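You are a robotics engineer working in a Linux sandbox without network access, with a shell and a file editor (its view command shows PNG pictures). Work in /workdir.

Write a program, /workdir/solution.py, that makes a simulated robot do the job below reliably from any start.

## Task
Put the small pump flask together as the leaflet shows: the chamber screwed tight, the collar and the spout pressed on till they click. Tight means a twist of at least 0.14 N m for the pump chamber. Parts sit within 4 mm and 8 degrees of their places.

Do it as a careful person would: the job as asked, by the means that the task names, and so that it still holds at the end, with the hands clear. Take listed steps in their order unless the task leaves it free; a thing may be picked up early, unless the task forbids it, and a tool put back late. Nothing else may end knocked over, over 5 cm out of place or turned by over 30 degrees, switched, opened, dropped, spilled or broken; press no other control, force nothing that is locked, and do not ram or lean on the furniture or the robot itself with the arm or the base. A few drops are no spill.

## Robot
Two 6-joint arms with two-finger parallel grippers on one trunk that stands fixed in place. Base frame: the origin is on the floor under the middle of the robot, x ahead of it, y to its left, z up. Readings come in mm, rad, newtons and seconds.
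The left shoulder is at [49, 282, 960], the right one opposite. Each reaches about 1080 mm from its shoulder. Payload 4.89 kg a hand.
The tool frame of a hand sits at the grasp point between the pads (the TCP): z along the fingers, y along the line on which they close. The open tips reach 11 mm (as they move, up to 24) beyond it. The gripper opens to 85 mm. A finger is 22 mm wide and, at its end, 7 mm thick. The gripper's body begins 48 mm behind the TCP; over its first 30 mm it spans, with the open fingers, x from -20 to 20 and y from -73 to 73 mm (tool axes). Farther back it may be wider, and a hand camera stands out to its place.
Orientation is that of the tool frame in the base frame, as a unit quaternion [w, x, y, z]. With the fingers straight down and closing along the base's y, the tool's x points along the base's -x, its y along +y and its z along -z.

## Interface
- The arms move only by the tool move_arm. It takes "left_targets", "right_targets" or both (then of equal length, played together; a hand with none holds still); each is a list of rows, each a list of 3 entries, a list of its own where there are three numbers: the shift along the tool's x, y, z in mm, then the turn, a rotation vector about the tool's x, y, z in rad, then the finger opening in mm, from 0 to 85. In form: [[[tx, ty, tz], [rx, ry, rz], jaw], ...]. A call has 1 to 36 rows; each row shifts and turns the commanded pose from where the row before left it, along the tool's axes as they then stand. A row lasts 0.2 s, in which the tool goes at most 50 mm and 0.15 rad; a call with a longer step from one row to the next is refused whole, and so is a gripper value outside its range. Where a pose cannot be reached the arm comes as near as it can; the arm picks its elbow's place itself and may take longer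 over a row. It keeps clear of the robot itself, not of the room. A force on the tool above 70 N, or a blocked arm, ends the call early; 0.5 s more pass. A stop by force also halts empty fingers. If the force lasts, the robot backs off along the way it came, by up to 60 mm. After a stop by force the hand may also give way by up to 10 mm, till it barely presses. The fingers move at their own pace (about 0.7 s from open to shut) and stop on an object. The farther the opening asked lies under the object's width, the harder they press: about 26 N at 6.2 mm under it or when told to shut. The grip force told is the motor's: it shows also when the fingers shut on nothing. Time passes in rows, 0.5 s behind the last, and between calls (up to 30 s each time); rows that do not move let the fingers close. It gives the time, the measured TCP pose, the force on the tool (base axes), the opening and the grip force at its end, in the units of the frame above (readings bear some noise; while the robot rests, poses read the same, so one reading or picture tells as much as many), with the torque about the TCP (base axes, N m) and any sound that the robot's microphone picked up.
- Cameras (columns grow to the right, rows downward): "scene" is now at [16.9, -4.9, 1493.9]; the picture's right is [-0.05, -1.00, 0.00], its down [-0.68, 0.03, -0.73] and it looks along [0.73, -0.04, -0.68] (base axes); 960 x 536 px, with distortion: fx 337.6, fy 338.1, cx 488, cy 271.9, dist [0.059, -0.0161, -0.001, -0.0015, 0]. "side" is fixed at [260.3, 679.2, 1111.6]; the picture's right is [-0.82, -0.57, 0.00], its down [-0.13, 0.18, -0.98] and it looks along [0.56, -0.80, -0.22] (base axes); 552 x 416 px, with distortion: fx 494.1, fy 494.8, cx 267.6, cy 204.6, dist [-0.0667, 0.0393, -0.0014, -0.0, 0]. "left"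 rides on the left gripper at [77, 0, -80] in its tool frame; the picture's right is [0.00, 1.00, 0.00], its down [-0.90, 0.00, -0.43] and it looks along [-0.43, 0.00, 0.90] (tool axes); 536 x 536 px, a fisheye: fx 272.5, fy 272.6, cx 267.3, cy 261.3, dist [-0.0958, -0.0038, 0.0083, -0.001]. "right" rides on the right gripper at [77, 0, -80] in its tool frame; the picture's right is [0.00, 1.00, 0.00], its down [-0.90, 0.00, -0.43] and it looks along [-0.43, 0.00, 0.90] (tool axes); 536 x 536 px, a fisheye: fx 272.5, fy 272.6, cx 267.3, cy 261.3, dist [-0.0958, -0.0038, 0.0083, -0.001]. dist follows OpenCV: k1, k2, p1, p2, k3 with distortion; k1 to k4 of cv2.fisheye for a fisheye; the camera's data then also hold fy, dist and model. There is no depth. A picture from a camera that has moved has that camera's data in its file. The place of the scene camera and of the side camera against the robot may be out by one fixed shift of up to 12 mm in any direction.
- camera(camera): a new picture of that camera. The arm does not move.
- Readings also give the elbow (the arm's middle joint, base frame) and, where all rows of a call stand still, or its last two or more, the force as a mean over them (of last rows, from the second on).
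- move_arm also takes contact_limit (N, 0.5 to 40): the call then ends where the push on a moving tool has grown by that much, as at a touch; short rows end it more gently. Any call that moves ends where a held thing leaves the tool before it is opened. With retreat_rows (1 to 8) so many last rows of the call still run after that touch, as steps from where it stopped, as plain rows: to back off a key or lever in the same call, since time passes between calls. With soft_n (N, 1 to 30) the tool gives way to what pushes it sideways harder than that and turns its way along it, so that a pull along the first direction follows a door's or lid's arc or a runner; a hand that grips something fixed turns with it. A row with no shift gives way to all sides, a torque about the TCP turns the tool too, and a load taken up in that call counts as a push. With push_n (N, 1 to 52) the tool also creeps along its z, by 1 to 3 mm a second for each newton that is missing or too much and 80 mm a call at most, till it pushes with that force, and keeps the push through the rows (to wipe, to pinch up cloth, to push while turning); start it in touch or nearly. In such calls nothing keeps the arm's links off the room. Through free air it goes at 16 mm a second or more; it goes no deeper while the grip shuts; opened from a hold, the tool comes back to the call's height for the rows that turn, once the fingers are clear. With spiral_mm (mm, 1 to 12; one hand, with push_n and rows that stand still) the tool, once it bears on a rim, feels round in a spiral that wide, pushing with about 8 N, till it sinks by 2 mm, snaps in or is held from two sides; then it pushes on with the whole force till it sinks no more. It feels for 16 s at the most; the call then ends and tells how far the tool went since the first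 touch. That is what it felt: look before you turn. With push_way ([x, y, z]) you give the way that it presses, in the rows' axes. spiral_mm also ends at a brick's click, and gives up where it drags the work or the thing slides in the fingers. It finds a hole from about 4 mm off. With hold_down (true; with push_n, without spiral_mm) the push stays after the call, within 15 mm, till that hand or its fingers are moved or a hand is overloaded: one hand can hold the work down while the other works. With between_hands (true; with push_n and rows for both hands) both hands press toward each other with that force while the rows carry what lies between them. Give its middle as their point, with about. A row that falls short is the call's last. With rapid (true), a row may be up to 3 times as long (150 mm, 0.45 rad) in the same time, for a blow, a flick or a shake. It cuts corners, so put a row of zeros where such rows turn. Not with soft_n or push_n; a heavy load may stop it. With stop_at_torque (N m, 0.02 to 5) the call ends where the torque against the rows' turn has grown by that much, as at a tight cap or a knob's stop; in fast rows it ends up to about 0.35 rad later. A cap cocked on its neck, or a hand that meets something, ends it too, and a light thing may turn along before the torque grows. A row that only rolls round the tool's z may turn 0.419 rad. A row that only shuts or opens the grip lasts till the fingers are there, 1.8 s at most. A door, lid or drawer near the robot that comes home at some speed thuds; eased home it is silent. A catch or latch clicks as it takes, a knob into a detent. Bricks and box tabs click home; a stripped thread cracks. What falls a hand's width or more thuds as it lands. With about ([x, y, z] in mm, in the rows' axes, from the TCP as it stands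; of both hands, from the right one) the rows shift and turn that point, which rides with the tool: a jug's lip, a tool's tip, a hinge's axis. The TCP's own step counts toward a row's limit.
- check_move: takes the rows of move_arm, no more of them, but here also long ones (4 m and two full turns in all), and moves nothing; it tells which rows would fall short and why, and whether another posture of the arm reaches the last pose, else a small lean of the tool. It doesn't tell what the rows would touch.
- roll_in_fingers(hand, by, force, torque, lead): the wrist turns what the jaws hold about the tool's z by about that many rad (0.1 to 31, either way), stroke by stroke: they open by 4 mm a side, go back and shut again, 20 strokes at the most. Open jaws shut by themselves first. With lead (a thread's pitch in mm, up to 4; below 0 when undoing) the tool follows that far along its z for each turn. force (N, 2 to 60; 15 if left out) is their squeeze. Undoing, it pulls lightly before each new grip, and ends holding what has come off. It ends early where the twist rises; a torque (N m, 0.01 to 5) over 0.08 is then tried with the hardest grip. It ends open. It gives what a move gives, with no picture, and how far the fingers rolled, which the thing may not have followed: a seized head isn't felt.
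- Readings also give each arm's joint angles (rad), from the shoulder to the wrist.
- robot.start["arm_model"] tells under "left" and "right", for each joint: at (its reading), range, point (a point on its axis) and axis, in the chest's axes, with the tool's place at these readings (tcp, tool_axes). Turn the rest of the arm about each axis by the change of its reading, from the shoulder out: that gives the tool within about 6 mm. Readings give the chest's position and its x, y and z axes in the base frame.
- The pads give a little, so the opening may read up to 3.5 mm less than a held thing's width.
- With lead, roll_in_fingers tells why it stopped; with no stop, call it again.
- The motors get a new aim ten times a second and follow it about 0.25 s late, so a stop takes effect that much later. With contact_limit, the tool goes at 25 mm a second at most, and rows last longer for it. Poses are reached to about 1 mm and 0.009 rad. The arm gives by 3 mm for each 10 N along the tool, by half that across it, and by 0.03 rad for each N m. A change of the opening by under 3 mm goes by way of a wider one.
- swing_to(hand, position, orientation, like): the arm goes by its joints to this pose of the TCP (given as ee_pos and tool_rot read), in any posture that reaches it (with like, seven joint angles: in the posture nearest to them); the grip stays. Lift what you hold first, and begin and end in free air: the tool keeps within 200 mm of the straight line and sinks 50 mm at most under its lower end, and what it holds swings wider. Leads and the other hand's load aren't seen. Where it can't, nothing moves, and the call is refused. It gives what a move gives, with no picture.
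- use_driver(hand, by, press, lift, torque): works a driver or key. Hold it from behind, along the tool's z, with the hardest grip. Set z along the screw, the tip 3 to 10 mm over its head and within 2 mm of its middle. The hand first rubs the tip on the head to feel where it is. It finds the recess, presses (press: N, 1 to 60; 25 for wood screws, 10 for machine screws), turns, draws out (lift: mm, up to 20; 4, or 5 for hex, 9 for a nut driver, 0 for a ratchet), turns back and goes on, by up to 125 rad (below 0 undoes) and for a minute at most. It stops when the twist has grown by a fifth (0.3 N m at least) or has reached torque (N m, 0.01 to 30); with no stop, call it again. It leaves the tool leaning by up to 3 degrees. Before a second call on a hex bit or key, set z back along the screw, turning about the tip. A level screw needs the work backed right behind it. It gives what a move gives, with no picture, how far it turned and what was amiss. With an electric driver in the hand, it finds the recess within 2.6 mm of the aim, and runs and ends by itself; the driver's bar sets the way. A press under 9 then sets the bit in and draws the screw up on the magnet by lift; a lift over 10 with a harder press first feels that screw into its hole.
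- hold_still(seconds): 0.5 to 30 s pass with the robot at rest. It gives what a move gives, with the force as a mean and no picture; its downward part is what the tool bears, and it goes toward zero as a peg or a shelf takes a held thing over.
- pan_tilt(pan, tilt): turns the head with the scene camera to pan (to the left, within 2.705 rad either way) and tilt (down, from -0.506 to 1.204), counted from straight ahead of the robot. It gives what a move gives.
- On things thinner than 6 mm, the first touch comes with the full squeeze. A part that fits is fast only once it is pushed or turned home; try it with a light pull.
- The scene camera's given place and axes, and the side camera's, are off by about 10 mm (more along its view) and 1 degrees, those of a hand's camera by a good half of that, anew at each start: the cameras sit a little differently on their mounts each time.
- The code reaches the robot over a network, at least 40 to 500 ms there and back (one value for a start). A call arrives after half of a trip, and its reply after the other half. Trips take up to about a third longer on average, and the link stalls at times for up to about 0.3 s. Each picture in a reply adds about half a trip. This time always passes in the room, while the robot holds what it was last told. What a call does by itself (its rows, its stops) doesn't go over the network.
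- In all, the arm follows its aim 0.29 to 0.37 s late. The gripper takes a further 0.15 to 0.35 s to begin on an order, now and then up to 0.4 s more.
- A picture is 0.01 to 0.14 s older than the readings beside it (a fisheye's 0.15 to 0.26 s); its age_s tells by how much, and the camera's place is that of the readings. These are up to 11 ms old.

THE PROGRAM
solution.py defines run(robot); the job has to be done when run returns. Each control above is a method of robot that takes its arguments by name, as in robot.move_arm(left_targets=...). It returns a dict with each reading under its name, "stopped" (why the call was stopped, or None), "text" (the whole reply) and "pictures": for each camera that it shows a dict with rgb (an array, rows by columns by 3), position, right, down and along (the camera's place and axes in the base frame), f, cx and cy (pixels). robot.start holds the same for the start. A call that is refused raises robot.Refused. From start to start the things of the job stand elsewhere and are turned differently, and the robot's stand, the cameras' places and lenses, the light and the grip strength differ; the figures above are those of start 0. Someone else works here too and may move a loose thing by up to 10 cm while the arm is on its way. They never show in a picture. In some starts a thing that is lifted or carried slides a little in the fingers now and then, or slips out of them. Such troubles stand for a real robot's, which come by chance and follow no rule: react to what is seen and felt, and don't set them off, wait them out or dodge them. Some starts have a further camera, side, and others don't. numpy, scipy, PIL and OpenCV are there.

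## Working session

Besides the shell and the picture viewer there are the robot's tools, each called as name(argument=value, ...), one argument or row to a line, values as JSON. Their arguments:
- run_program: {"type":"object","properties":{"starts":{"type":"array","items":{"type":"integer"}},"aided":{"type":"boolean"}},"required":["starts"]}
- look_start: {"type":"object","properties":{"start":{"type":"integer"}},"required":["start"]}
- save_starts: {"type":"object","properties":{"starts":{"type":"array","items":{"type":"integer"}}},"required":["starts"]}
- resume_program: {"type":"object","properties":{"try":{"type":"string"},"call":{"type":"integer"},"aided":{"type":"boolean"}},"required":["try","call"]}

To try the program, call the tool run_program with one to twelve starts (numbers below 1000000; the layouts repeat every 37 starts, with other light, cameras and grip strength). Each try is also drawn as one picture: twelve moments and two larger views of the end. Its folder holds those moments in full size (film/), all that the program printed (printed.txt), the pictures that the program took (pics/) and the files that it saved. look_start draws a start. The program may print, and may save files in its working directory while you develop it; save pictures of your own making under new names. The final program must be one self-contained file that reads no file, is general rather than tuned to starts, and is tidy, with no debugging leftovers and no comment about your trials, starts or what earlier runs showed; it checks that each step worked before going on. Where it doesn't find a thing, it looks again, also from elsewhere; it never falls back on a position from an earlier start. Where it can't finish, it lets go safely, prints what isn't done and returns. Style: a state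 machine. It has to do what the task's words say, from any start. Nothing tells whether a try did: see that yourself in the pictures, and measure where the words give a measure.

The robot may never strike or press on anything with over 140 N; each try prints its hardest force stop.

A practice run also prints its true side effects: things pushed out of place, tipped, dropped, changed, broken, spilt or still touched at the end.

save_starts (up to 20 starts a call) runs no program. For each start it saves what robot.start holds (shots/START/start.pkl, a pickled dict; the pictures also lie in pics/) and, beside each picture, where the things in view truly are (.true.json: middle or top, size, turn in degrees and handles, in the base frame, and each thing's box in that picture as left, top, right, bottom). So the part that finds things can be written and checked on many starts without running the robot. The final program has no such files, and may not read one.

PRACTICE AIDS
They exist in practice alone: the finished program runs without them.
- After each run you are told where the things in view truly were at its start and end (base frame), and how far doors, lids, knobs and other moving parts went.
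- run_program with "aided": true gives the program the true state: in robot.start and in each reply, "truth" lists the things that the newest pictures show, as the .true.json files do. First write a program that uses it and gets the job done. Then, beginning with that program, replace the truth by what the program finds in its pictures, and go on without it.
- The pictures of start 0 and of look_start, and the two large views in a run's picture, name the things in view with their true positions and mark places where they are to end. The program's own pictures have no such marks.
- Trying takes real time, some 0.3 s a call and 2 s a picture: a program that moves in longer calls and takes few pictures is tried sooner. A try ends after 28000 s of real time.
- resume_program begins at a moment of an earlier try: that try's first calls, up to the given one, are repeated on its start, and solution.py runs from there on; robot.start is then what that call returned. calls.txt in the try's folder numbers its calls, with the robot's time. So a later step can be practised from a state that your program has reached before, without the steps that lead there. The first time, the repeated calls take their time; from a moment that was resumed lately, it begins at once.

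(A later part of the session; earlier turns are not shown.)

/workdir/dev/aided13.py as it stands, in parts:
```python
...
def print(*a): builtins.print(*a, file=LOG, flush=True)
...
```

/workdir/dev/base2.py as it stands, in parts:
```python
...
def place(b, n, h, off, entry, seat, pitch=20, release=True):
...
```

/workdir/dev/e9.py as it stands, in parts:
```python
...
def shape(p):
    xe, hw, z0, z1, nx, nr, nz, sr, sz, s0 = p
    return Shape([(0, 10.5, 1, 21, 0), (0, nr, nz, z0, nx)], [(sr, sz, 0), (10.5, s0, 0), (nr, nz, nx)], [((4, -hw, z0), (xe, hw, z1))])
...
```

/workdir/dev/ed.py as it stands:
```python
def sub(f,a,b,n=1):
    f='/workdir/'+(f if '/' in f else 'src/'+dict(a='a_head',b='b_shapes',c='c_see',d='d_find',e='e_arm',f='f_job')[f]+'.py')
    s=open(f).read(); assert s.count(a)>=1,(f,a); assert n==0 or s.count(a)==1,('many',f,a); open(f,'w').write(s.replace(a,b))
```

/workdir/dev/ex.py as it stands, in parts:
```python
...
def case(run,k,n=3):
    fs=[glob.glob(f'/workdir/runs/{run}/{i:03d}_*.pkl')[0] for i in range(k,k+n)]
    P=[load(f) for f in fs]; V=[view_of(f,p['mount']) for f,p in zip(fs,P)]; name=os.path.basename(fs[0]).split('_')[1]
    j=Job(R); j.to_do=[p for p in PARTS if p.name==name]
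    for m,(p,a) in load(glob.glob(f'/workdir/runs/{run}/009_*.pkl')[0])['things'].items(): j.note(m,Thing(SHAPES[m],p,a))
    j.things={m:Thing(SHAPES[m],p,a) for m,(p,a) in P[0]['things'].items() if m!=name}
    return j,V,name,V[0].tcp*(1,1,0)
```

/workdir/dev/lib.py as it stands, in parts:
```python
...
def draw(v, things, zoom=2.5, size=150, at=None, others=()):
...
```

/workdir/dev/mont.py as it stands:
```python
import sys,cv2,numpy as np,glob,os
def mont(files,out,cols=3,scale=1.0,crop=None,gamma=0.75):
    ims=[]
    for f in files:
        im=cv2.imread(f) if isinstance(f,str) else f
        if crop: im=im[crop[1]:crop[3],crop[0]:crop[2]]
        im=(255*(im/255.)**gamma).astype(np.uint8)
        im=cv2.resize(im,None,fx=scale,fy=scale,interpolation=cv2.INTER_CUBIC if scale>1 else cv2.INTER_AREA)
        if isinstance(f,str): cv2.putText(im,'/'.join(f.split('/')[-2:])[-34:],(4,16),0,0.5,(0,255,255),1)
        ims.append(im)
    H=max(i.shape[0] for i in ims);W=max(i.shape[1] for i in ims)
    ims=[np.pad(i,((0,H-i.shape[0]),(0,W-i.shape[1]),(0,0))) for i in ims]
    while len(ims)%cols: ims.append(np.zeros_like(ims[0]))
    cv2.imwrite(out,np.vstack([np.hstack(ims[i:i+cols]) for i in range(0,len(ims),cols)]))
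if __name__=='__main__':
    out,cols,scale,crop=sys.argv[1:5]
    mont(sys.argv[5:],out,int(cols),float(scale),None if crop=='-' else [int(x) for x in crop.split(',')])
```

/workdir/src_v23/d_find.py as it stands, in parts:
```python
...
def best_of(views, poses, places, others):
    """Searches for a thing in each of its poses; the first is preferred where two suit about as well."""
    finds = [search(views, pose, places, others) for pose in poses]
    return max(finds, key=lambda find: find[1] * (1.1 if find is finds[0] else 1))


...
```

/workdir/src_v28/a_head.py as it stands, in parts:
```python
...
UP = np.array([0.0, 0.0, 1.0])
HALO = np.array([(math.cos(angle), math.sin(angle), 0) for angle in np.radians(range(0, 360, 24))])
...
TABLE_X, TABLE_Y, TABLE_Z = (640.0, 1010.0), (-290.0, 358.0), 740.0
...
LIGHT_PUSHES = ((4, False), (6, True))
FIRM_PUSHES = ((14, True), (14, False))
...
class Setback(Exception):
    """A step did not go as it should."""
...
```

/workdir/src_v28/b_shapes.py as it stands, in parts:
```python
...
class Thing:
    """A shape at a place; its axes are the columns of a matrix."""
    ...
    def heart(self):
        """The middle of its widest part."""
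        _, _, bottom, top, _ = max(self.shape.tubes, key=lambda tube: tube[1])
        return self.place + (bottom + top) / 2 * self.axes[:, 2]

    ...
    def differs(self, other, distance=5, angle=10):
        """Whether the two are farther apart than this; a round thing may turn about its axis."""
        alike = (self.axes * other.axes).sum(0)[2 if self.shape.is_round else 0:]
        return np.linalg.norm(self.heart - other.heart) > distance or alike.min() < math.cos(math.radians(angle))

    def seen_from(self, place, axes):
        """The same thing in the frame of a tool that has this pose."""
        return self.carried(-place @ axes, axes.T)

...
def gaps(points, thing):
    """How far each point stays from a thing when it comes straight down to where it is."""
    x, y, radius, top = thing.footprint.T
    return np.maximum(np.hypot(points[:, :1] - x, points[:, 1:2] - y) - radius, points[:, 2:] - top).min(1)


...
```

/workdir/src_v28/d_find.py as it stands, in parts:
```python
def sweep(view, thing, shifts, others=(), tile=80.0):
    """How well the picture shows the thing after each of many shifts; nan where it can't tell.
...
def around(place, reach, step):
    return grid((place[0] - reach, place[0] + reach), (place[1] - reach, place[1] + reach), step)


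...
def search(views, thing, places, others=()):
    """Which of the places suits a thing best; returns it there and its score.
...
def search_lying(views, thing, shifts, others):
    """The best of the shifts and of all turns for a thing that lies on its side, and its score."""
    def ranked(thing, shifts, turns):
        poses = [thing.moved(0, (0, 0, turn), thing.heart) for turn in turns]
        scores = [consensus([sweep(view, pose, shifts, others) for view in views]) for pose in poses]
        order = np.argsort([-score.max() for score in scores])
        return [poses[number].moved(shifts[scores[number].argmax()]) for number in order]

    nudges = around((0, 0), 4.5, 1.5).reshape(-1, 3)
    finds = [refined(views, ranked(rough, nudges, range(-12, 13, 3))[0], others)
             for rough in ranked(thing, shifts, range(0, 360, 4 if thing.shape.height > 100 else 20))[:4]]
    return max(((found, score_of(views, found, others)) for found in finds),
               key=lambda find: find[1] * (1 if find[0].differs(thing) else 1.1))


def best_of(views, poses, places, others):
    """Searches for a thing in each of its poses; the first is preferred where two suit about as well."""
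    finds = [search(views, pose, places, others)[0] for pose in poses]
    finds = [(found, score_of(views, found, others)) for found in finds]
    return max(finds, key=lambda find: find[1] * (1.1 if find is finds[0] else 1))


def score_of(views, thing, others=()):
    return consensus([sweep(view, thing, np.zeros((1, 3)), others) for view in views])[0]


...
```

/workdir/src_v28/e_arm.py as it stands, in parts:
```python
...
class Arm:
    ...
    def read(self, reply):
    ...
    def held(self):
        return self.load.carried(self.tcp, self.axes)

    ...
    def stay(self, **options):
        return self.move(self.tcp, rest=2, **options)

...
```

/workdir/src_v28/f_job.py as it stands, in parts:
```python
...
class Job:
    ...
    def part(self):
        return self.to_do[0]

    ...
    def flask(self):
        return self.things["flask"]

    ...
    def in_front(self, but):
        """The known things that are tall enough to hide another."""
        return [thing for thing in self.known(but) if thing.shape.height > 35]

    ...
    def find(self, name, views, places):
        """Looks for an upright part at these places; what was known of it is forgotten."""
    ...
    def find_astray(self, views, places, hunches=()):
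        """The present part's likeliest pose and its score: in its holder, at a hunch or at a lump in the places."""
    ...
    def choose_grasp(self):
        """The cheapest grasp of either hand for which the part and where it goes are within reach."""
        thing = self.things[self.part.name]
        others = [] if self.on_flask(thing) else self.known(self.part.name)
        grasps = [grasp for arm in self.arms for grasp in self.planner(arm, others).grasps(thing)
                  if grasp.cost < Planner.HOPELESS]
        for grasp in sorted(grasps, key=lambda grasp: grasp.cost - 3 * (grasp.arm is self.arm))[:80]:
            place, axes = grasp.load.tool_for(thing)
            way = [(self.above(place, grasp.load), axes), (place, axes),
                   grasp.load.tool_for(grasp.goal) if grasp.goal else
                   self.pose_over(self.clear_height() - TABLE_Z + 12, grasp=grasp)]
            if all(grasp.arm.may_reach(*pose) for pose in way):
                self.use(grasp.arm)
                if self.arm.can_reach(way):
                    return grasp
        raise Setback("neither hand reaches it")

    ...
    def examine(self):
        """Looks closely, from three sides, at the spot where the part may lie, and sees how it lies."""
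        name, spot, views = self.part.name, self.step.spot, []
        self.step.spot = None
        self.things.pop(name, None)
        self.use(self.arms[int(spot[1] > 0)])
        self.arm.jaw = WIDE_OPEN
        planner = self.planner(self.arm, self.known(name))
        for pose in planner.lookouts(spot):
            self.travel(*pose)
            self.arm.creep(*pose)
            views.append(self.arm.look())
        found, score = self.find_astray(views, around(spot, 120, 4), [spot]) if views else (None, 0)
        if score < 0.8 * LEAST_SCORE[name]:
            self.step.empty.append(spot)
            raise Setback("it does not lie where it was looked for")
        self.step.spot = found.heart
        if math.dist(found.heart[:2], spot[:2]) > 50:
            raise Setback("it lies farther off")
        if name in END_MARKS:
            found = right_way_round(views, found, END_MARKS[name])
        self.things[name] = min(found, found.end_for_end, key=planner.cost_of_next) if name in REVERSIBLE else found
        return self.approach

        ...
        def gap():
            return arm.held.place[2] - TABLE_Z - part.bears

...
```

```bash
cd /workdir && cat dev/wrap.py build.sh dev/ex.py dev/ins.py; ls runs | tail -30; nproc
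```

```text
# ======================================== development wrapper
import builtins, pickle, time, traceback
LOG = open('log.txt', 'w')
np.set_printoptions(precision=1, suppress=True, linewidth=250)
def log(*a): builtins.print(*a, file=LOG, flush=True)
class Proxy:
    def __init__(s, robot):
        s.r = robot; s.Refused = robot.Refused; s.truth = {}; s.n = 0; s.calls = 0; s.job = None; s.state = ''; s.clock = 0; s.start = s.take(dict(robot.start))
    def take(s, r):
        for x in r.pop('truth', None) or []:
            k = x['name'].split()[-1]; o = s.truth.get(k)
            if k in SHAPES:
                if o and s.job and s.job.to_do and not (k == s.job.part.name and s.state not in ('survey', 'approach', 'descend', 'none')) and (np.linalg.norm(np.subtract(o['centre'], x['centre'])) > 8 or abs(o['tilt'] - x['tilt']) > 5):
                    k in ('gasket', 'siphon', 'valve', 'spring', 'bellows', 'plunger', 'collar', 'chamber') and k not in [q.name for q in s.job.to_do] and s.truth['flask']['yaw'] is not None and s.state in ('screw', 'release') or log('NOTE [%.0f] MOVED' % s.clock, k, o['centre'], o['yaw'], '->', x['centre'], x['yaw'], x['tilt'])
                s.truth[k] = x
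        s.clock = r.get('clock', s.clock); return r
    def true(s, n):
        t = s.truth[n]; P = np.array([*t['centre'][:2], t['foot_top_z'][0]], float); yaw = 0
        if n == 'flask': P -= 18.5 * heading(t['yaw']); yaw = t['yaw'] - 90
        if n == 'spout': yaw = t['yaw'] - 90; P -= 20.5 * heading(yaw)
        return P, yaw, t['tilt']
    def move_arm(s, **k):
        s.calls += 1; r = s.take(s.r.move_arm(**k)); h = 'left' if 'left_targets' in k else 'right'
        extra = {a: b for a, b in r.items() if a == 'heard' or 'reach' in a or 'went' in a}
        w, x, y, z = r[h + '_tool_rot']; A = Rotation.from_quat([x, y, z, w]).as_matrix()
        log(f"  #{s.calls} [{r['clock']:.0f}] {h[0]} {len(k[h+'_targets'])}r", ','.join(a[:7] for a in k if 'targ' not in a), r[h + '_ee_pos'], 'y%.0f p%.0f' % (tool_yaw(A), math.degrees(math.acos(min(1, -A[2, 2])))), 'F', np.array(r.get(h + '_mean force', r[h + '_ft_force'])), 'Tz', r[h + '_torque'][2], 'w', r[h + '_gripper_width'], (r['stopped'] or '').split('): ')[-1][:40], extra or '')
        return r
    def check_move(s, **k):
        s.calls += 1; r = s.r.check_move(**k)
        if any('short' in a for a in r): log('  #%d check' % s.calls, r['text'][:110].replace('\n', ' '))
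        return r
    def hold_still(s, **k): s.calls += 1; return s.take(s.r.hold_still(**k))
    def camera(s, camera):
        s.calls += 1; r = s.take(s.r.camera(camera=camera)); s.n += 1; j = s.job
        name = '%03d_%s_%s' % (s.n, j.part.name, s.state); log('  #%d pic' % s.calls, name)
        pickle.dump(dict(r['pictures'][camera], hand=camera, truth=dict(s.truth), mount=j.arm.mount, readings={camera + '_ee_pos': j.arm.tcp, camera + '_gripper_width': j.arm.opening}, things={n: (t.place, t.axes) for n, t in j.things.items()}, held=(j.arm.held.place, j.arm.held.axes) if j.arm.load else None), open(name + '.pkl', 'wb'))
        return r
SNAPS = {}
def enc(v):
    if isinstance(v, Thing): return ('T', [n for n in SHAPES if SHAPES[n].tubes[0] == v.shape.tubes[0]][0], v.place, v.axes)
    if isinstance(v, dict): return {k: enc(x) for k, x in v.items()}
    if isinstance(v, Arm): return ('A', v.side)
    if isinstance(v, (Grasp, Progress)): return ('C', type(v).__name__, enc(v.__dict__))
    return v
def dec(v):
    if isinstance(v, tuple) and v and isinstance(v[0], str) and v[0] == 'T': return Thing(SHAPES[v[1]], v[2], v[3])
    if isinstance(v, dict): return {k: dec(x) for k, x in v.items()}
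    if isinstance(v, tuple) and v and isinstance(v[0], str) and v[0] == 'A': return JOB.arms[v[1] == 'left']
    if isinstance(v, tuple) and v and isinstance(v[0], str) and v[0] == 'C': return globals()[v[1]](**dec(v[2]))
    return v
def snap(j):
    d = {k: enc(v) for k, v in j.__dict__.items() if k not in ('robot', 'arms', 'arm', 'to_do', 'flask_shape') and not callable(v)}
    return pickle.dumps(dict(d=d, arms=[{k: enc(v) for k, v in a.__dict__.items() if k != 'robot'} for a in j.arms], arm=j.arms.index(j.arm), left=len(j.to_do), truth=j.robot.truth, calls=j.robot.calls))
def unsnap(j, b):
    s = pickle.loads(b); j.__dict__.update(dec(s['d'])); j.arm = j.arms[s['arm']]; j.to_do = list(PARTS[len(PARTS) - s['left']:]); j.robot.truth = s['truth']; j.robot.calls = s['calls']
    for a, d in zip(j.arms, s['arms']): a.__dict__.update(dec(d)); a.sounds = j.sounds
    for part in PARTS[:len(PARTS) - s['left']]: j.flask_shape = j.flask_shape.topped(SHAPES[part.name], part.seat)
    if 'flask' in j.things: j.things['flask'].shape = j.flask_shape
def traced(name):
    f = getattr(Job, name)
    def g(j, *a):
        p = j.robot; p.state = name; part = j.part.name if j.to_do else ''; log('==', name, part, '@%d' % p.calls); t0 = time.process_time()
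        SNAPS[p.calls, name] = snap(j); pickle.dump(SNAPS, open('snaps.pickle', 'wb'))
        try: return f(j, *a)
        finally:
            out = []
            for n, t in [*j.things.items(), *([(part, j.arm.held)] if j.arm.load else [])]:
                if name == 'survey' or n in ('flask', part):
                    if n in p.truth:
                        P, yaw, tilt = p.true(n); out.append('%s err %s%s%s' % (n, t.place - P, '' if t.shape.is_round else ' y%.0f' % wrap(t.yaw - yaw), ' tilt %d' % tilt if tilt else ''))
                    else: out.append('%s at %s y%.0f' % (n, t.place, t.yaw))
            if name == 'examine' and part in p.truth: out.append('TRUE %s tilt %s' % (p.truth[part]['centre'], p.truth[part]['tilt']))
            if name == 'check' and part in p.truth: out.append('TRUE %s %s flask yaw %s' % (p.true(part)[0] - p.true('flask')[0], p.truth[part]['tilt'], p.truth['flask']['yaw']))
            if name in ('survey', 'examine', 'approach', 'descend', 'grasp', 'carry', 'aim', 'check', 'set_down'): log('   ->', *out, 'cpu %.0f' % (time.process_time() - t0))
            if name == 'survey': log('   mounts', *[a.mount for a in j.arms])
    setattr(Job, name, g)
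for _n in 'survey examine approach descend grasp carry set_down aim insert screw release check inspect recover give_up finish'.split():
    if hasattr(Job, _n): traced(_n)
_search = search
def search(views, thing, places, others=()):
    f, sc = _search(views, thing, places, others)
    if sys._getframe(1).f_code.co_name in ('<listcomp>', 'best_of', 'check', 'find', 'confirm', 'find_astray'): log('     seek', [n for n in SHAPES if SHAPES[n].tubes[0] == thing.shape.tubes[0]][0], '%.2f' % sc, f.place, 'y%.0f' % f.yaw, '' if f.is_upright else 'axis %s' % f.axes[:, 2])
    return f, sc
import sys
_choose = Job.choose_grasp
def choose(j):
    g = _choose(j); place, axes = g.load.tool_for(j.things[j.part.name])
    log('   plan', g.arm.side, place, 'y%.0f p%.0f' % (tool_yaw(axes), math.degrees(math.asin(-axes[2, 0]))), 'cost %.0f' % g.cost, *(['goal', g.goal.place, 'y%.0f' % g.goal.yaw, g.goal.axes[:, 2]] if g.goal else []))
    return g
Job.choose_grasp = choose
def print(*a):
    log('NOTE', *a)
    if sys.exc_info()[0] and issubclass(sys.exc_info()[0], ValueError): log('NOTE CRASH', traceback.format_exc())
    if str(a[0]).startswith(('Not', 'The flask is')): builtins.print(*a)
def run(robot):
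    p = Proxy(robot)
    if 'RESUME' in globals():
        p.start = dict(p.start); [p.start.setdefault(f'{h}_{k}', v) for h in ('left', 'right') for k, v in dict(tool_rot=[0, 0, 1, 0], ee_pos=[0, 0, 0], ft_force=[0, 0, 0], torque=[0, 0, 0], gripper_width=85).items()]
    global JOB; JOB = p.job = j = Job(p)
    if 'RESUME' in globals():
        unsnap(j, RESUME[1]); j.survey = lambda: (j.__dict__.pop('survey'), getattr(j, RESUME[0]))[1]
        if 'STOP_AT' in globals(): setattr(j, STOP_AT, lambda: None)
    try: p.job.run()
    except Exception: log('NOTE CRASH', traceback.format_exc()); raise
#!/bin/bash
cd /workdir
python - "$1" <<'P'
import sys,glob,re
s='\n\n\n'.join(open(f).read().strip('\n') for f in sorted(glob.glob('src/*.py')))+'\n'
open('dev/final.py','w').write(s)
open('solution.py','w').write(s+(open('dev/wrap.py').read() if sys.argv[1]=='dev' else ''))
P
python -m py_compile solution.py && wc -l solution.py; python -m pyflakes dev/final.py 2>/dev/null; awk 'length>120{print FILENAME": "FNR" too long"}' dev/final.py
import sys; sys.path.insert(0,'/workdir/dev')
exec(open('/workdir/dev/lib.py').read())
exec(open('/workdir/src/e_arm.py').read()); exec(open('/workdir/src/f_job.py').read())
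class R:
    Refused=KeyError
    start={f'{h}_{k}':v for h in('left','right') for k,v in dict(tool_rot=[0,0,1,0],ee_pos=[600,0,1060],ft_force=[0,0,0],torque=[0,0,0],gripper_width=85).items()}
def case(run,k,n=3):
    fs=[glob.glob(f'/workdir/runs/{run}/{i:03d}_*.pkl')[0] for i in range(k,k+n)]
    P=[load(f) for f in fs]; V=[view_of(f,p['mount']) for f,p in zip(fs,P)]; name=os.path.basename(fs[0]).split('_')[1]
    j=Job(R); j.to_do=[p for p in PARTS if p.name==name]
    for m,(p,a) in load(glob.glob(f'/workdir/runs/{run}/009_*.pkl')[0])['things'].items(): j.note(m,Thing(SHAPES[m],p,a))
    j.things={m:Thing(SHAPES[m],p,a) for m,(p,a) in P[0]['things'].items() if m!=name}
    return j,V,name,V[0].tcp*(1,1,0)
import glob,re,sys,collections
D=collections.defaultdict(list)
for f in sorted(sum([glob.glob(f'runs/{a}*/log.txt') for a in sys.argv[1:]],[])):
    for l in open(f):
        if l.startswith('=='):
            st=l.split()[1:3]
            if st[0]=='insert': D[st[1]].append([])
        m=re.match(r'  #.*, ([\d.]+)\] y',l)
        if m and st[0]=='insert': D[st[1]][-1].append('%.0f'%(float(m[1])%100)+('s' if 'snap' in l else '')+('p' if 'pop' in l else ''))
for n,v in D.items(): print(n,' '.join('>'.join(x) for x in v))
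023_start87
023_start93
024_start80
024_start93
025_start80
026_start80
027_start111
027_start112
027_start113
027_start114
027_start115
027_start116
027_start117
027_start118
027_start119
027_start120
027_start39
027_start44
028_start114
028_start116
028_start121
028_start122
028_start123
028_start124
028_start125
028_start126
028_start127
028_start128
028_start129
028_start43
2
```

```bash
cd /workdir && python dev/ins.py 028; grep NOTE runs/028_*/log.txt | cut -c1-170; awk '/== insert spout/{c++} c>=1' runs/028_start124/log.txt | head -30 | cut -c1-220; awk '/== insert collar/{c++} c>=1' runs/028_start122/log.txt | head -14 | cut -c1-220
```

```text
gasket 15 20>16 20>20>16 21>16 20>16 16 15 20>16 20>16 16 19>16>16 18>18>15
siphon 29 29 29 38>37>30 29 36>31 31 29 38>37>30 37>36>29 38>37>30 37>37>29
chamber 43>38 44>44>40 38 42>37 37 38 43>43>38 37 38 38 37 37
valve 42 42 41 43 50>45>43 42 42 49>44 41 42 50>48>42 42
spring 60>60>51 62>62>52 51 51 52 52 51 52 62>57>52 52 53 51 51
bellows 55 56 55 55 55 56 56 90>90>55 89>89>77 89>89>77 56 56 56 56
plunger 76 76 76 75 76 75 74 76 76 75 77 76
collar 59s 58s 76>68>59 61s 58s 59s 57s 58s 59s 71>58s 58s 59s
spout 20>11s 19>10s 11s 12s 11s 10>9s 20>12s 22>12s 21>12s 20>11s 13s 12>11s 12s
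runs/028_start114/log.txt:NOTE The flask is together.
runs/028_start116/log.txt:NOTE The flask is together.
runs/028_start121/log.txt:NOTE collar: it slipped out of the fingers
runs/028_start121/log.txt:NOTE collar: it does not lie where it was looked for
runs/028_start121/log.txt:NOTE collar: it is not on the flask
runs/028_start121/log.txt:NOTE collar: it does not lie where it was looked for
runs/028_start121/log.txt:NOTE collar: it is not on the flask
runs/028_start121/log.txt:NOTE collar: neither hand reaches it
runs/028_start121/log.txt:NOTE collar: neither hand reaches it
runs/028_start121/log.txt:NOTE collar: it lies farther off
runs/028_start121/log.txt:NOTE collar: neither hand reaches it
runs/028_start121/log.txt:NOTE collar: it lies farther off
runs/028_start121/log.txt:NOTE collar: it lies farther off
runs/028_start121/log.txt:NOTE collar: neither hand reaches it
runs/028_start121/log.txt:NOTE collar: neither hand reaches it
runs/028_start121/log.txt:NOTE collar: neither hand reaches it
runs/028_start121/log.txt:NOTE collar: it lies farther off
runs/028_start121/log.txt:NOTE Not fitted: collar, spout
runs/028_start122/log.txt:NOTE [13] MOVED flask [823.0, -9.0, 817.0] -81.0 -> [890.0, -70.0, 817.0] -79.0 0
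runs/028_start122/log.txt:NOTE gasket: the flask is not where it was
runs/028_start122/log.txt:NOTE [95] MOVED gasket [819.0, 10.0, 989.0] -60.0 -> [737.0, 236.0, 1028.0] -33.0 20
runs/028_start122/log.txt:NOTE [98] MOVED gasket [737.0, 236.0, 1028.0] -33.0 -> [811.0, 170.0, 941.0] 28.0 15
runs/028_start122/log.txt:NOTE [101] MOVED gasket [811.0, 170.0, 941.0] 28.0 -> [805.0, 143.0, 943.0] -51.0 0
runs/028_start122/log.txt:NOTE [105] MOVED gasket [805.0, 143.0, 943.0] -51.0 -> [811.0, 105.0, 941.0] -122.0 15
runs/028_start122/log.txt:NOTE collar: it is not home
runs/028_start122/log.txt:NOTE The flask is together.
runs/028_start123/log.txt:NOTE The flask is together.
runs/028_start124/log.txt:NOTE spout: it is not home
runs/028_start124/log.txt:NOTE The flask is together.
runs/028_start125/log.txt:NOTE spring: the fingers did not get hold of it
runs/028_start125/log.txt:NOTE The flask is together.
runs/028_start126/log.txt:NOTE [144] MOVED chamber [860.0, 121.0, 764.0] -112.0 -> [801.0, 107.0, 764.0] -112.0 0
runs/028_start126/log.txt:NOTE chamber: the chamber is not where it was
runs/028_start126/log.txt:NOTE The flask is together.
runs/028_start127/log.txt:NOTE bellows: it did not go in
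runs/028_start127/log.txt:NOTE bellows: it did not go in
runs/028_start127/log.txt:NOTE The flask is together.
runs/028_start128/log.txt:NOTE The flask is together.
runs/028_start129/log.txt:NOTE spout: it is not home
runs/028_start129/log.txt:NOTE The flask is together.
runs/028_start43/log.txt:NOTE spring: it is not home
runs/028_start43/log.txt:NOTE The flask is together.
== insert spout @321
  #322 [672] r 21r contact [806.3, 15.6, 911.2] y4 p20 F [ 0.4 -1.6  0.3] Tz -0.01 w 20.7 the force on the tool changed by as much {'heard': 'snap'}
== release spout @322
  #323 [674] r 3r  [805.2, 16.6, 912.4] y4 p20 F [ 0.2 -0.1 -0.3] Tz 0.0 w 29.6  {'heard': 'pop'}
  #324 [677] r 9r  [806.1, 17.6, 962.1] y4 p20 F [ 0.2 -0.1  0.1] Tz 0.0 w 29.6  
== check spout @324
  #325 pic 073_spout_check
     seek flask 0.46 [860.7  18.3 740. ] y-177 
     seek spout 0.31 [817.7  16.5 880. ] y-175 
     seek spout 0.40 [817.   16.1 881. ] y-179 
   -> flask err [ 0.4 -0.2  0. ] y1 spout err [ 0.5 -0.7  6. ] y-1 tilt 8 TRUE [-43.9  -1.8 135. ] 8 flask yaw -88.0 cpu 1
NOTE spout: it is not home
== recover spout @325
  #326 [681] r 15r contact [805.9, 17.8, 1006.4] y4 p20 F [-0.3 -0.5 -0.6] Tz 0.01 w 29.6  
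== approach spout @326
   plan right [806.2  15.9 912.7] y1 p20 cost 42
  #328 [682] r 1r  [805.8, 17.4, 1024.0] y4 p20 F [-0.1  0.6 -0.1] Tz 0.0 w 29.6  
  #329 [684] r 3r  [806.7, 16.4, 1024.4] y1 p20 F [ 0.2 -0.4 -0.1] Tz 0.01 w 29.6  
  #330 pic 074_spout_approach
     seek spout 0.37 [814.9  15.7 881. ] y-179 
   -> flask err [ 0.4 -0.2  0. ] y1 spout err [ 0.9 -1.1  6. ] y-2 tilt 8 cpu 2
== descend spout @330
  #331 [689] r 14r contact [805.4, 15.5, 968.1] y-0 p20 F [ 0.3  0.  -0. ] Tz -0.02 w 29.6  
  #332 pic 075_spout_descend
     seek spout 0.40 [816.8  16.1 881. ] y-179 
   -> flask err [ 0.4 -0.2  0. ] y1 spout err [ 0.3 -0.6  6. ] y-1 tilt 8 cpu 2
== grasp spout @332
  #333 [693] r 8r contact [806.6, 15.8, 942.9] y1 p20 F [-0.1 -0.   0.1] Tz -0.02 w 29.6  
  #334 [697] r 13r contact [806.3, 15.7, 911.2] y0 p20 F [ 0.  -0.1  0.2] Tz 0.02 w 29.6  
  #335 [698] r 3r  [806.3, 15.8, 911.3] y0 p20 F [-0.1  0.2  0.4] Tz 0.03 w 21.2  
== insert collar @308
  #309 [661] r 36r contact [887.6, -55.6, 976.0] y24 p20 F [0.1 0.7 2.1] Tz -0.02 w 57.9 the force on the tool changed by as much 
  #310 [679] r 3r push_n,push_wa,spiral_ [885.1, -54.9, 968.3] y23 p20 F [ 0.1 -0.4  7.8] Tz -0.01 w 57.5  {'the right tool went since the first touch': [-2.4, 0.3, -6.0]}
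  #311 [680] r 3r push_n,push_wa [884.0, -53.8, 958.6] y24 p20 F [-1.2 -1.8  6. ] Tz -0.03 w 57.5  
== release collar @311
  #312 [683] r 3r  [883.6, -53.8, 958.6] y24 p20 F [ 0.2 -0.2  0.2] Tz 0.01 w 66.9  
  #313 [686] r 9r  [884.3, -53.8, 1002.6] y24 p20 F [ 0.1  0.1 -0.3] Tz 0.0 w 66.9  
== check collar @313
  #314 pic 071_collar_check
     seek flask 0.32 [891.5 -52.4 740. ] y-178 
     seek collar 0.37 [888.8 -51.1 932. ] y-178 
     seek collar 0.29 [887.3 -52.6 935. ] y-178 
   -> flask err [0.1 0.1 0. ] y-0 collar err [-1.7 -1.6  3. ] TRUE [ -2.4   1.5 192. ] 0 flask yaw -88.0 cpu 0
NOTE collar: it is not home
```

```bash
cd /workdir && PYTHONPATH=dev python - <<'P'
from ed import sub
sub('b', '[(10.8, 35), (11.8, 2.8)]', '[(10.8, 34), (11.8, 2.8)]')
sub('f', '''            return arm.held.place[2] - TABLE_Z - part.bears

        self.step.astray''', '''            return arm.held.place[2] - TABLE_Z - part.bears

        def push(force, feels_round):
            spiral = {"spiral_mm": 3 if self.step.insertions == 1 else 5} if feels_round else {}
            arm.stay(push_n=force, push_way=(-UP @ arm.axes).tolist(), **spiral)

        self.step.astray''')
sub('f', '''        must_click = part.fastening == "click"
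        for force, feels_round in FIRM_PUSHES if must_click else LIGHT_PUSHES:
            if not self.fast if must_click else gap() > 2.5:
                spiral = {"spiral_mm": 3 if self.step.insertions == 1 else 5} if feels_round else {}
                arm.stay(push_n=force, push_way=(-UP @ arm.axes).tolist(), **spiral)
        if gap() > part.doubt and not (must_click and self.fast):
            raise Setback("it did not go in")
''', '''        must_click, before = part.fastening == "click", math.inf
        while gap() < before - 2:
            before = gap()
            for how in FIRM_PUSHES if must_click else LIGHT_PUSHES:
                if not self.fast if must_click else gap() > 2.5:
                    push(*how)
        if must_click and self.fast:
            push(*FIRM_PUSHES[-1])
        elif gap() > part.doubt:
            raise Setback("it did not go in")
''')
P
awk '/NOTE collar: it slipped/{c++} c>=1' runs/028_start121/log.txt | grep -v '^  #.*\] [lr] ' | head -90 | cut -c1-200
```

```text
NOTE collar: it slipped out of the fingers
== recover collar @271
== examine collar @273
  #277 pic 062_collar_examine
  #282 pic 063_collar_examine
  #287 pic 064_collar_examine
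     seek collar 0.07 [ 823.6 -110.5  740. ] y0 
     seek collar 0.12 [ 884.  -129.3  769. ] y165 axis [-1.   0.3  0. ]
     seek collar 0.08 [ 826.8 -113.5  762.1] y-180 axis [ 0.  0. -1.]
   -> flask err [0.3 0.1 0. ] y0 TRUE [-76.0, -455.0, 11.0] tilt 180 cpu 2
NOTE collar: it does not lie where it was looked for
== recover collar @287
== inspect collar @288
== check collar @290
  #291 pic 065_collar_check
     seek flask 0.46 [844.6   9.3 740. ] y168 
     seek collar 0.23 [844.5   8.8 932. ] y168 
     seek collar 0.23 [844.5   8.8 932. ] y168 
NOTE collar: it is not on the flask
   -> flask err [0.7 0.2 0. ] y0 TRUE [-919.8 -464.1 -740. ] 180 flask yaw -102.0 cpu 0
== survey collar @291
  #293 pic 066_collar_survey
  #295 pic 067_collar_survey
  #297 pic 068_collar_survey
  #299 pic 069_collar_survey
  #302 pic 070_collar_survey
  #304 pic 071_collar_survey
  #306 pic 072_collar_survey
  #308 pic 073_collar_survey
     seek flask 0.40 [843.8   8.8 740. ] y168 
     seek flask 0.38 [843.8   8.9 740. ] y168 
     seek spout 0.37 [724.5 -33.1 740. ] y117 
     seek collar 0.08 [837.7 -75.6 740. ] y-0 
     seek collar 0.21 [805.2 -47.8 769. ] y177 axis [-1.   0.1  0. ]
     seek collar 0.08 [884.2 -53.4 762.1] y-180 axis [ 0.  0. -1.]
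   -> flask err [-0.  -0.3  0. ] y0 spout err [-0.8  1.1  0. ] y-0 cpu 14
   mounts [-1.3 -3.6 -7.  -0.3  0.2  0.5] [-5.3 -0.9 -3.8 -0.4  0.4 -0.4]
== examine collar @308
  #312 pic 074_collar_examine
  #317 pic 075_collar_examine
  #321 pic 076_collar_examine
     seek collar 0.09 [837.6 -76.  740. ] y-0 
     seek collar 0.20 [808.4 -33.8 769. ] y-179 axis [-1. -0.  0.]
     seek collar 0.08 [818.6 -58.2 762.1] y180 axis [ 0. -0. -1.]
   -> flask err [-0.  -0.3  0. ] y0 TRUE [-76.0, -455.0, 11.0] tilt 180 cpu 2
NOTE collar: it does not lie where it was looked for
== recover collar @321
== inspect collar @322
== check collar @324
  #325 pic 077_collar_check
     seek flask 0.46 [844.7   9.  740. ] y168 
     seek collar 0.23 [844.4   8.1 932. ] y168 
     seek collar 0.23 [844.1   9.  933. ] y168 
NOTE collar: it is not on the flask
   -> flask err [ 0.8 -0.1  0. ] y0 TRUE [-919.8 -464.1 -740. ] 180 flask yaw -102.0 cpu 0
== survey collar @325
  #327 pic 078_collar_survey
  #329 pic 079_collar_survey
  #331 pic 080_collar_survey
  #333 pic 081_collar_survey
  #336 pic 082_collar_survey
  #338 pic 083_collar_survey
  #340 pic 084_collar_survey
  #342 pic 085_collar_survey
     seek flask 0.42 [844.1   8.9 740. ] y168 
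     seek flask 0.41 [843.9   8.8 740. ] y168 
     seek spout 0.36 [724.7 -33.8 740. ] y117 
     seek collar 0.08 [896.2 -46.3 740. ] y0 
     seek collar 0.15 [811.9 -67.5 769. ] y47 axis [0.7 0.7 0. ]
     seek collar 0.11 [900.7 -54.2 762.1] y-180 axis [ 0.  0. -1.]
   -> flask err [ 0.2 -0.2  0. ] y0 spout err [-0.6  0.5  0. ] y0 cpu 13
   mounts [-1.3 -3.6 -7.  -0.3  0.2  0.5] [-5.3 -0.9 -3.8 -0.4  0.4 -0.4]
== examine collar @342
  #346 pic 086_collar_examine
  #350 pic 087_collar_examine
  #354 pic 088_collar_examine
     seek collar 0.10 [833.4 -74.8 740. ] y-0 
     seek collar 0.31 [813.7 -33.1 769. ] y-172 axis [-1.  -0.1  0. ]
     seek collar 0.09 [843.  -77.3 762.1] y180 axis [ 0. -0. -1.]
   -> flask err [ 0.2 -0.2  0. ] y0 collar err [889.7 421.9 769. ] tilt 180 TRUE [-76.0, -455.0, 11.0] tilt 180 cpu 2
== approach collar @354
   -> flask err [ 0.2 -0.2  0. ] y0 collar err [889.7 421.9 769. ] tilt 180 cpu 0
NOTE collar: neither hand reaches it
== recover collar @354
== examine collar @355
  #359 pic 089_collar_examine
  #363 pic 090_collar_examine
  #367 pic 091_collar_examine
     seek collar 0.10 [837.7 -77.7 740. ] y-0 
     seek collar 0.24 [810.6 -34.5 769. ] y-173 axis [-1.  -0.1  0. ]
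```

```bash
cd /workdir && cat dev/lib.py | head -60; cat dev/show.py
```

```text
import glob, pickle, sys, os, time
for f in ('a_head', 'b_shapes', 'c_see', 'd_find'):
    if os.path.exists(f'/workdir/src/{f}.py'): exec(compile(open(f'/workdir/src/{f}.py').read(), f, 'exec'))
np.set_printoptions(precision=2, suppress=True, linewidth=200)
from mont import mont
def load(f): return pickle.load(open(f, 'rb'))
def view_of(f, mount=np.zeros(6)):
    p = load(f); v = View(p, p['readings'][p['hand'] + '_ee_pos'], p['readings'][p['hand'] + '_gripper_width'], mount); v.name = f; v.truth = p.get('truth'); v.hand = p['hand']; return v
def true_thing(tr, n):
    t = tr[n]; P = np.array([*t['centre'][:2], t['foot_top_z'][0]], float); yaw = 0
    if n == 'flask': P -= 18.5 * heading(t['yaw']); yaw = t['yaw'] - 90
    if n == 'spout': yaw = t['yaw'] - 90; P -= 20.5 * heading(yaw)
    return Thing(SHAPES[n], P, spin(yaw))
def draw(v, things, zoom=2.5, size=150, at=None, others=()):
    c = v.project(things[0].place + things[0].axes[:, 2] * things[0].shape.tubes[-1][3] * 0.8) if at is None else at
    x0, y0 = c - size / 2
    M = np.array([[zoom, 0, -zoom * x0], [0, zoom, -zoom * y0]])
    im = cv2.warpAffine(np.ascontiguousarray(v.lens['rgb'][:, :, ::-1]), M, (int(size * zoom),) * 2, flags=cv2.INTER_CUBIC)
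    im = (255 * (im / 255.) ** 0.7).astype(np.uint8)
    for t in things:
        P, N = v.edges_of(t, [o for o in [*things, *others] if o is not t], 4)
        for p in v.project(P): cv2.circle(im, tuple(np.rint((p - (x0, y0)) * zoom * 16).astype(int).tolist()), 14, (0, 255, 0), -1, cv2.LINE_AA, 4)
    cv2.putText(im, v.name[-28:-4], (3, 12), 0, 0.4, (0, 255, 255)); return im
import sys; sys.path.insert(0,'/workdir/dev')
exec(open('/workdir/dev/lib.py').read())
# show.py out size files...   (crop round the truth of the part in the name)
ims=[]
size=int(sys.argv[2])
for f in sys.argv[3:]:
    p=load(f); v=view_of(f,p['mount']); n=os.path.basename(f).split('_')[1]
    if size>=500:
        im=(255*(v.lens['rgb'][:,:,::-1]/255.)**0.7).astype(np.uint8).copy(); cv2.putText(im, f[-28:-4], (3, 12), 0, 0.4, (0, 255, 255))
    else:
        t=true_thing(v.truth,n); im=draw(v,[],zoom=400/size,size=size,at=v.project(np.array(v.truth[n]['centre'],float)))
    ims.append(im)
k=3 if size<500 else 2
while len(ims)%k: ims.append(ims[0]*0)
cv2.imwrite('/workdir/v/'+sys.argv[1]+'.png',np.vstack([np.hstack(ims[i:i+k]) for i in range(0,len(ims),k)]))
```

```bash
cd /workdir && export OMP_NUM_THREADS=1 && cat > dev/e80.py <<'P'
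exec(open('/workdir/dev/ex.py').read())
ims=[]
for k in (86,89):
    j,V,name,spot=case('028_start121',k)
    j.holders={}
    f,s=j.find_astray(V,around(spot,120,4),[spot])
    print(k,s,f.place,f.heart,f.axes[:,2],math.dist(f.heart[:2],j.flask.place[:2]),[sweep(v,f,np.zeros((1,3)),j.in_front(name)) for v in V])
    ims+=[draw(v,[f],zoom=1.3,size=300,others=[j.flask]) for v in V]
cv2.imwrite('v/a.png',np.vstack([np.hstack(ims[:3]),np.hstack(ims[3:])]))
P
python dev/e80.py
```

```text
86 0.3135719255164818 [813.55 -30.33 769.  ] [793.67 -32.48 769.  ] [-0.99 -0.11  0.  ] 65.17623575167683 [array([0.31]), array([0.24]), array([0.5])]
89 0.25547743726659705 [810.46 -29.14 769.  ] [790.62 -31.62 769.  ] [-0.99 -0.12  0.  ] 67.0371003933511 [array([0.27]), array([0.2]), array([0.39])]
```

View /workdir/v/a.png

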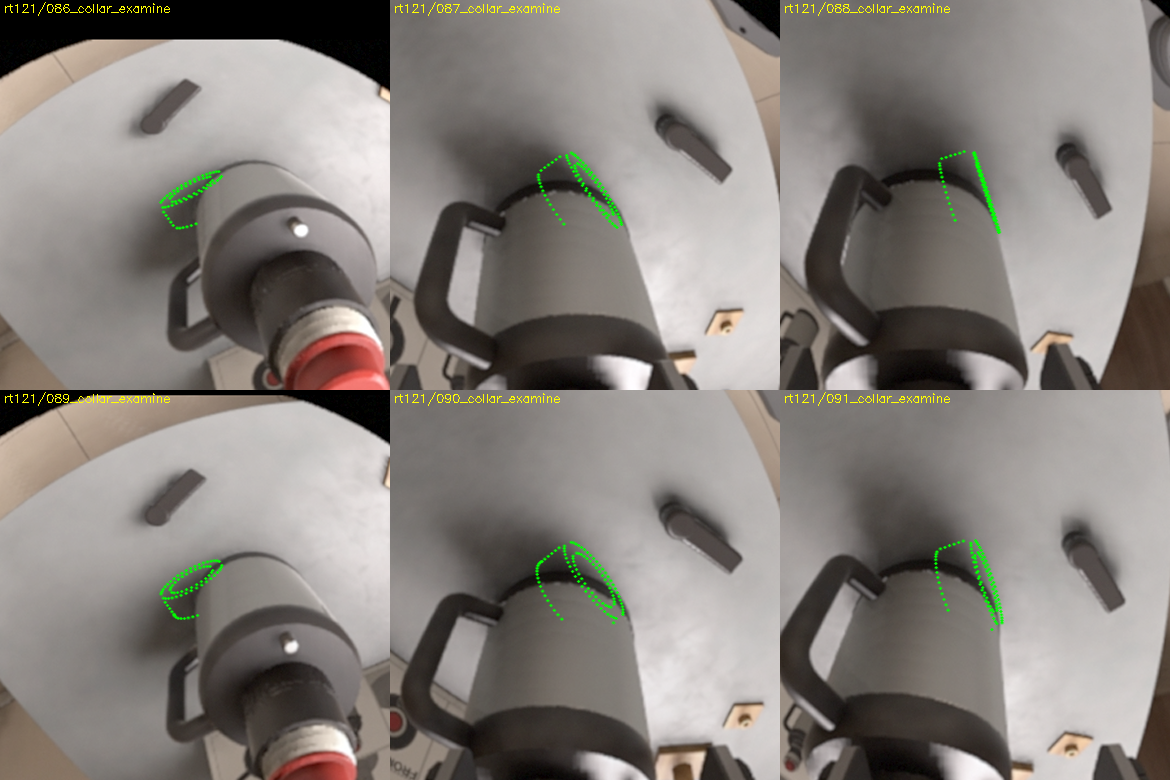

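```bash
cd /workdir && export OMP_NUM_THREADS=1 && PYTHONPATH=dev python - <<'P'
from ed import sub
sub('b', '''    def seen_from(self, place, axes):''', '''    def reaches_into(self, other):
        """Whether its rims lie partly inside the body of another thing, which stands upright."""
        rims = np.vstack([(x, 0, z) + radius * HALO for radius, z, x in self.shape.rims])
        return gaps(self.place + rims @ self.axes.T, Thing(other.shape.core, other.place)).min() < -3

    def seen_from(self, place, axes):''')
sub('d', '''    return max(((found, score_of(views, found, others)) for found in finds),
               key=lambda find: find[1] * (1 if find[0].differs(thing) else 1.1))''', '''    finds = [(found, 0.0 if any(map(found.reaches_into, others)) else score_of(views, found, others))
             for found in finds]
    return max(finds, key=lambda find: find[1] * (1 if find[0].differs(thing) else 1.1))''')
sub('d', '''    finds = [search(views, pose, places, others)[0] for pose in poses]
    finds = [(found, score_of(views, found, others)) for found in finds]
''', '''    finds = [search(views, pose, places, others) for pose in poses]
    finds = [(found, score and score_of(views, found, others)) for found, score in finds]
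''')
sub('f', '''        raise Setback("neither hand reaches it")''', '''        self.step.spot = None
        raise Setback("neither hand reaches it")''')
P
python dev/e80.py; ls dev/e*.py | tr '\n' ' '; grep -l find_astray dev/e*.py
```

```text
86 0.193104503331361 [873.59 -44.2  769.  ] [888.35 -57.7  769.  ] [ 0.74 -0.67  0.  ] 79.95290653691323 [array([0.01]), array([0.08]), array([0.56])]
89 0.14486314190758598 [906.27 -85.07 769.  ] [896.14 -67.83 769.  ] [-0.51  0.86  0.  ] 92.70383010289629 [array([0.1]), array([0.]), array([0.39])]
dev/e1.py dev/e10.py dev/e11.py dev/e12.py dev/e13.py dev/e14.py dev/e15.py dev/e16.py dev/e17.py dev/e18.py dev/e19.py dev/e2.py dev/e20.py dev/e21.py dev/e22.py dev/e23.py dev/e3.py dev/e30.py dev/e31.py dev/e32.py dev/e33.py dev/e4.py dev/e40.py dev/e41.py dev/e42.py dev/e43.py dev/e44.py dev/e45.py dev/e46.py dev/e47.py dev/e48.py dev/e49.py dev/e5.py dev/e50.py dev/e51.py dev/e52.py dev/e53.py dev/e54.py dev/e55.py dev/e6.py dev/e60.py dev/e61.py dev/e62.py dev/e63.py dev/e64.py dev/e65.py dev/e66.py dev/e67.py dev/e7.py dev/e70.py dev/e71.py dev/e72.py dev/e73.py dev/e74.py dev/e75.py dev/e76.py dev/e77.py dev/e78.py dev/e8.py dev/e80.py dev/e9.py dev/ed.py dev/ex.py dev/e65.py
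dev/e80.py
```

```bash
cd /workdir && export OMP_NUM_THREADS=1 && cat dev/e65.py; ls runs/*/*examine.pkl | wc -l
```

```text
exec(open('/workdir/dev/ex.py').read())
import itertools
run=sys.argv[1]; ims=[]
fs=sorted(glob.glob(f'runs/{run}/*.pkl')); cnt={}
for key,g in itertools.groupby(fs,key=lambda f:os.path.basename(f)[4:-4]):
    g=list(g)
    if not key.endswith('examine'): continue
    for i in range(0,len(g)-2,3):
        k=int(os.path.basename(g[i])[:3]); cnt[key]=cnt.get(key,0)+1
        if cnt[key]>(2 if 'plunger' in key else 4): continue
        j,V,name,spot=case(run,k); t0=time.time()
        f,s=j.find_astray(V,around(spot,120,4),[spot])
        if name in END_MARKS: f=right_way_round(V,f,END_MARKS[name],j.in_front(name))
        print(k,name,'%.2f'%s,f.heart.round(),f.axes[:,2].round(1),'%.0fs'%(time.time()-t0),flush=True)
        ims.append(draw(V[1],[f],zoom=200/170,size=170,at=V[1].project(f.heart)))
while len(ims)%6: ims.append(ims[0]*0)
cv2.imwrite(f'v/x{run[-2:]}.png',np.vstack([np.hstack(ims[i:i+6]) for i in range(0,len(ims),6)]))
340
```

```bash
cd /workdir && ./build.sh dev && cp -r src src_v29
```

```text
1667 solution.py
```

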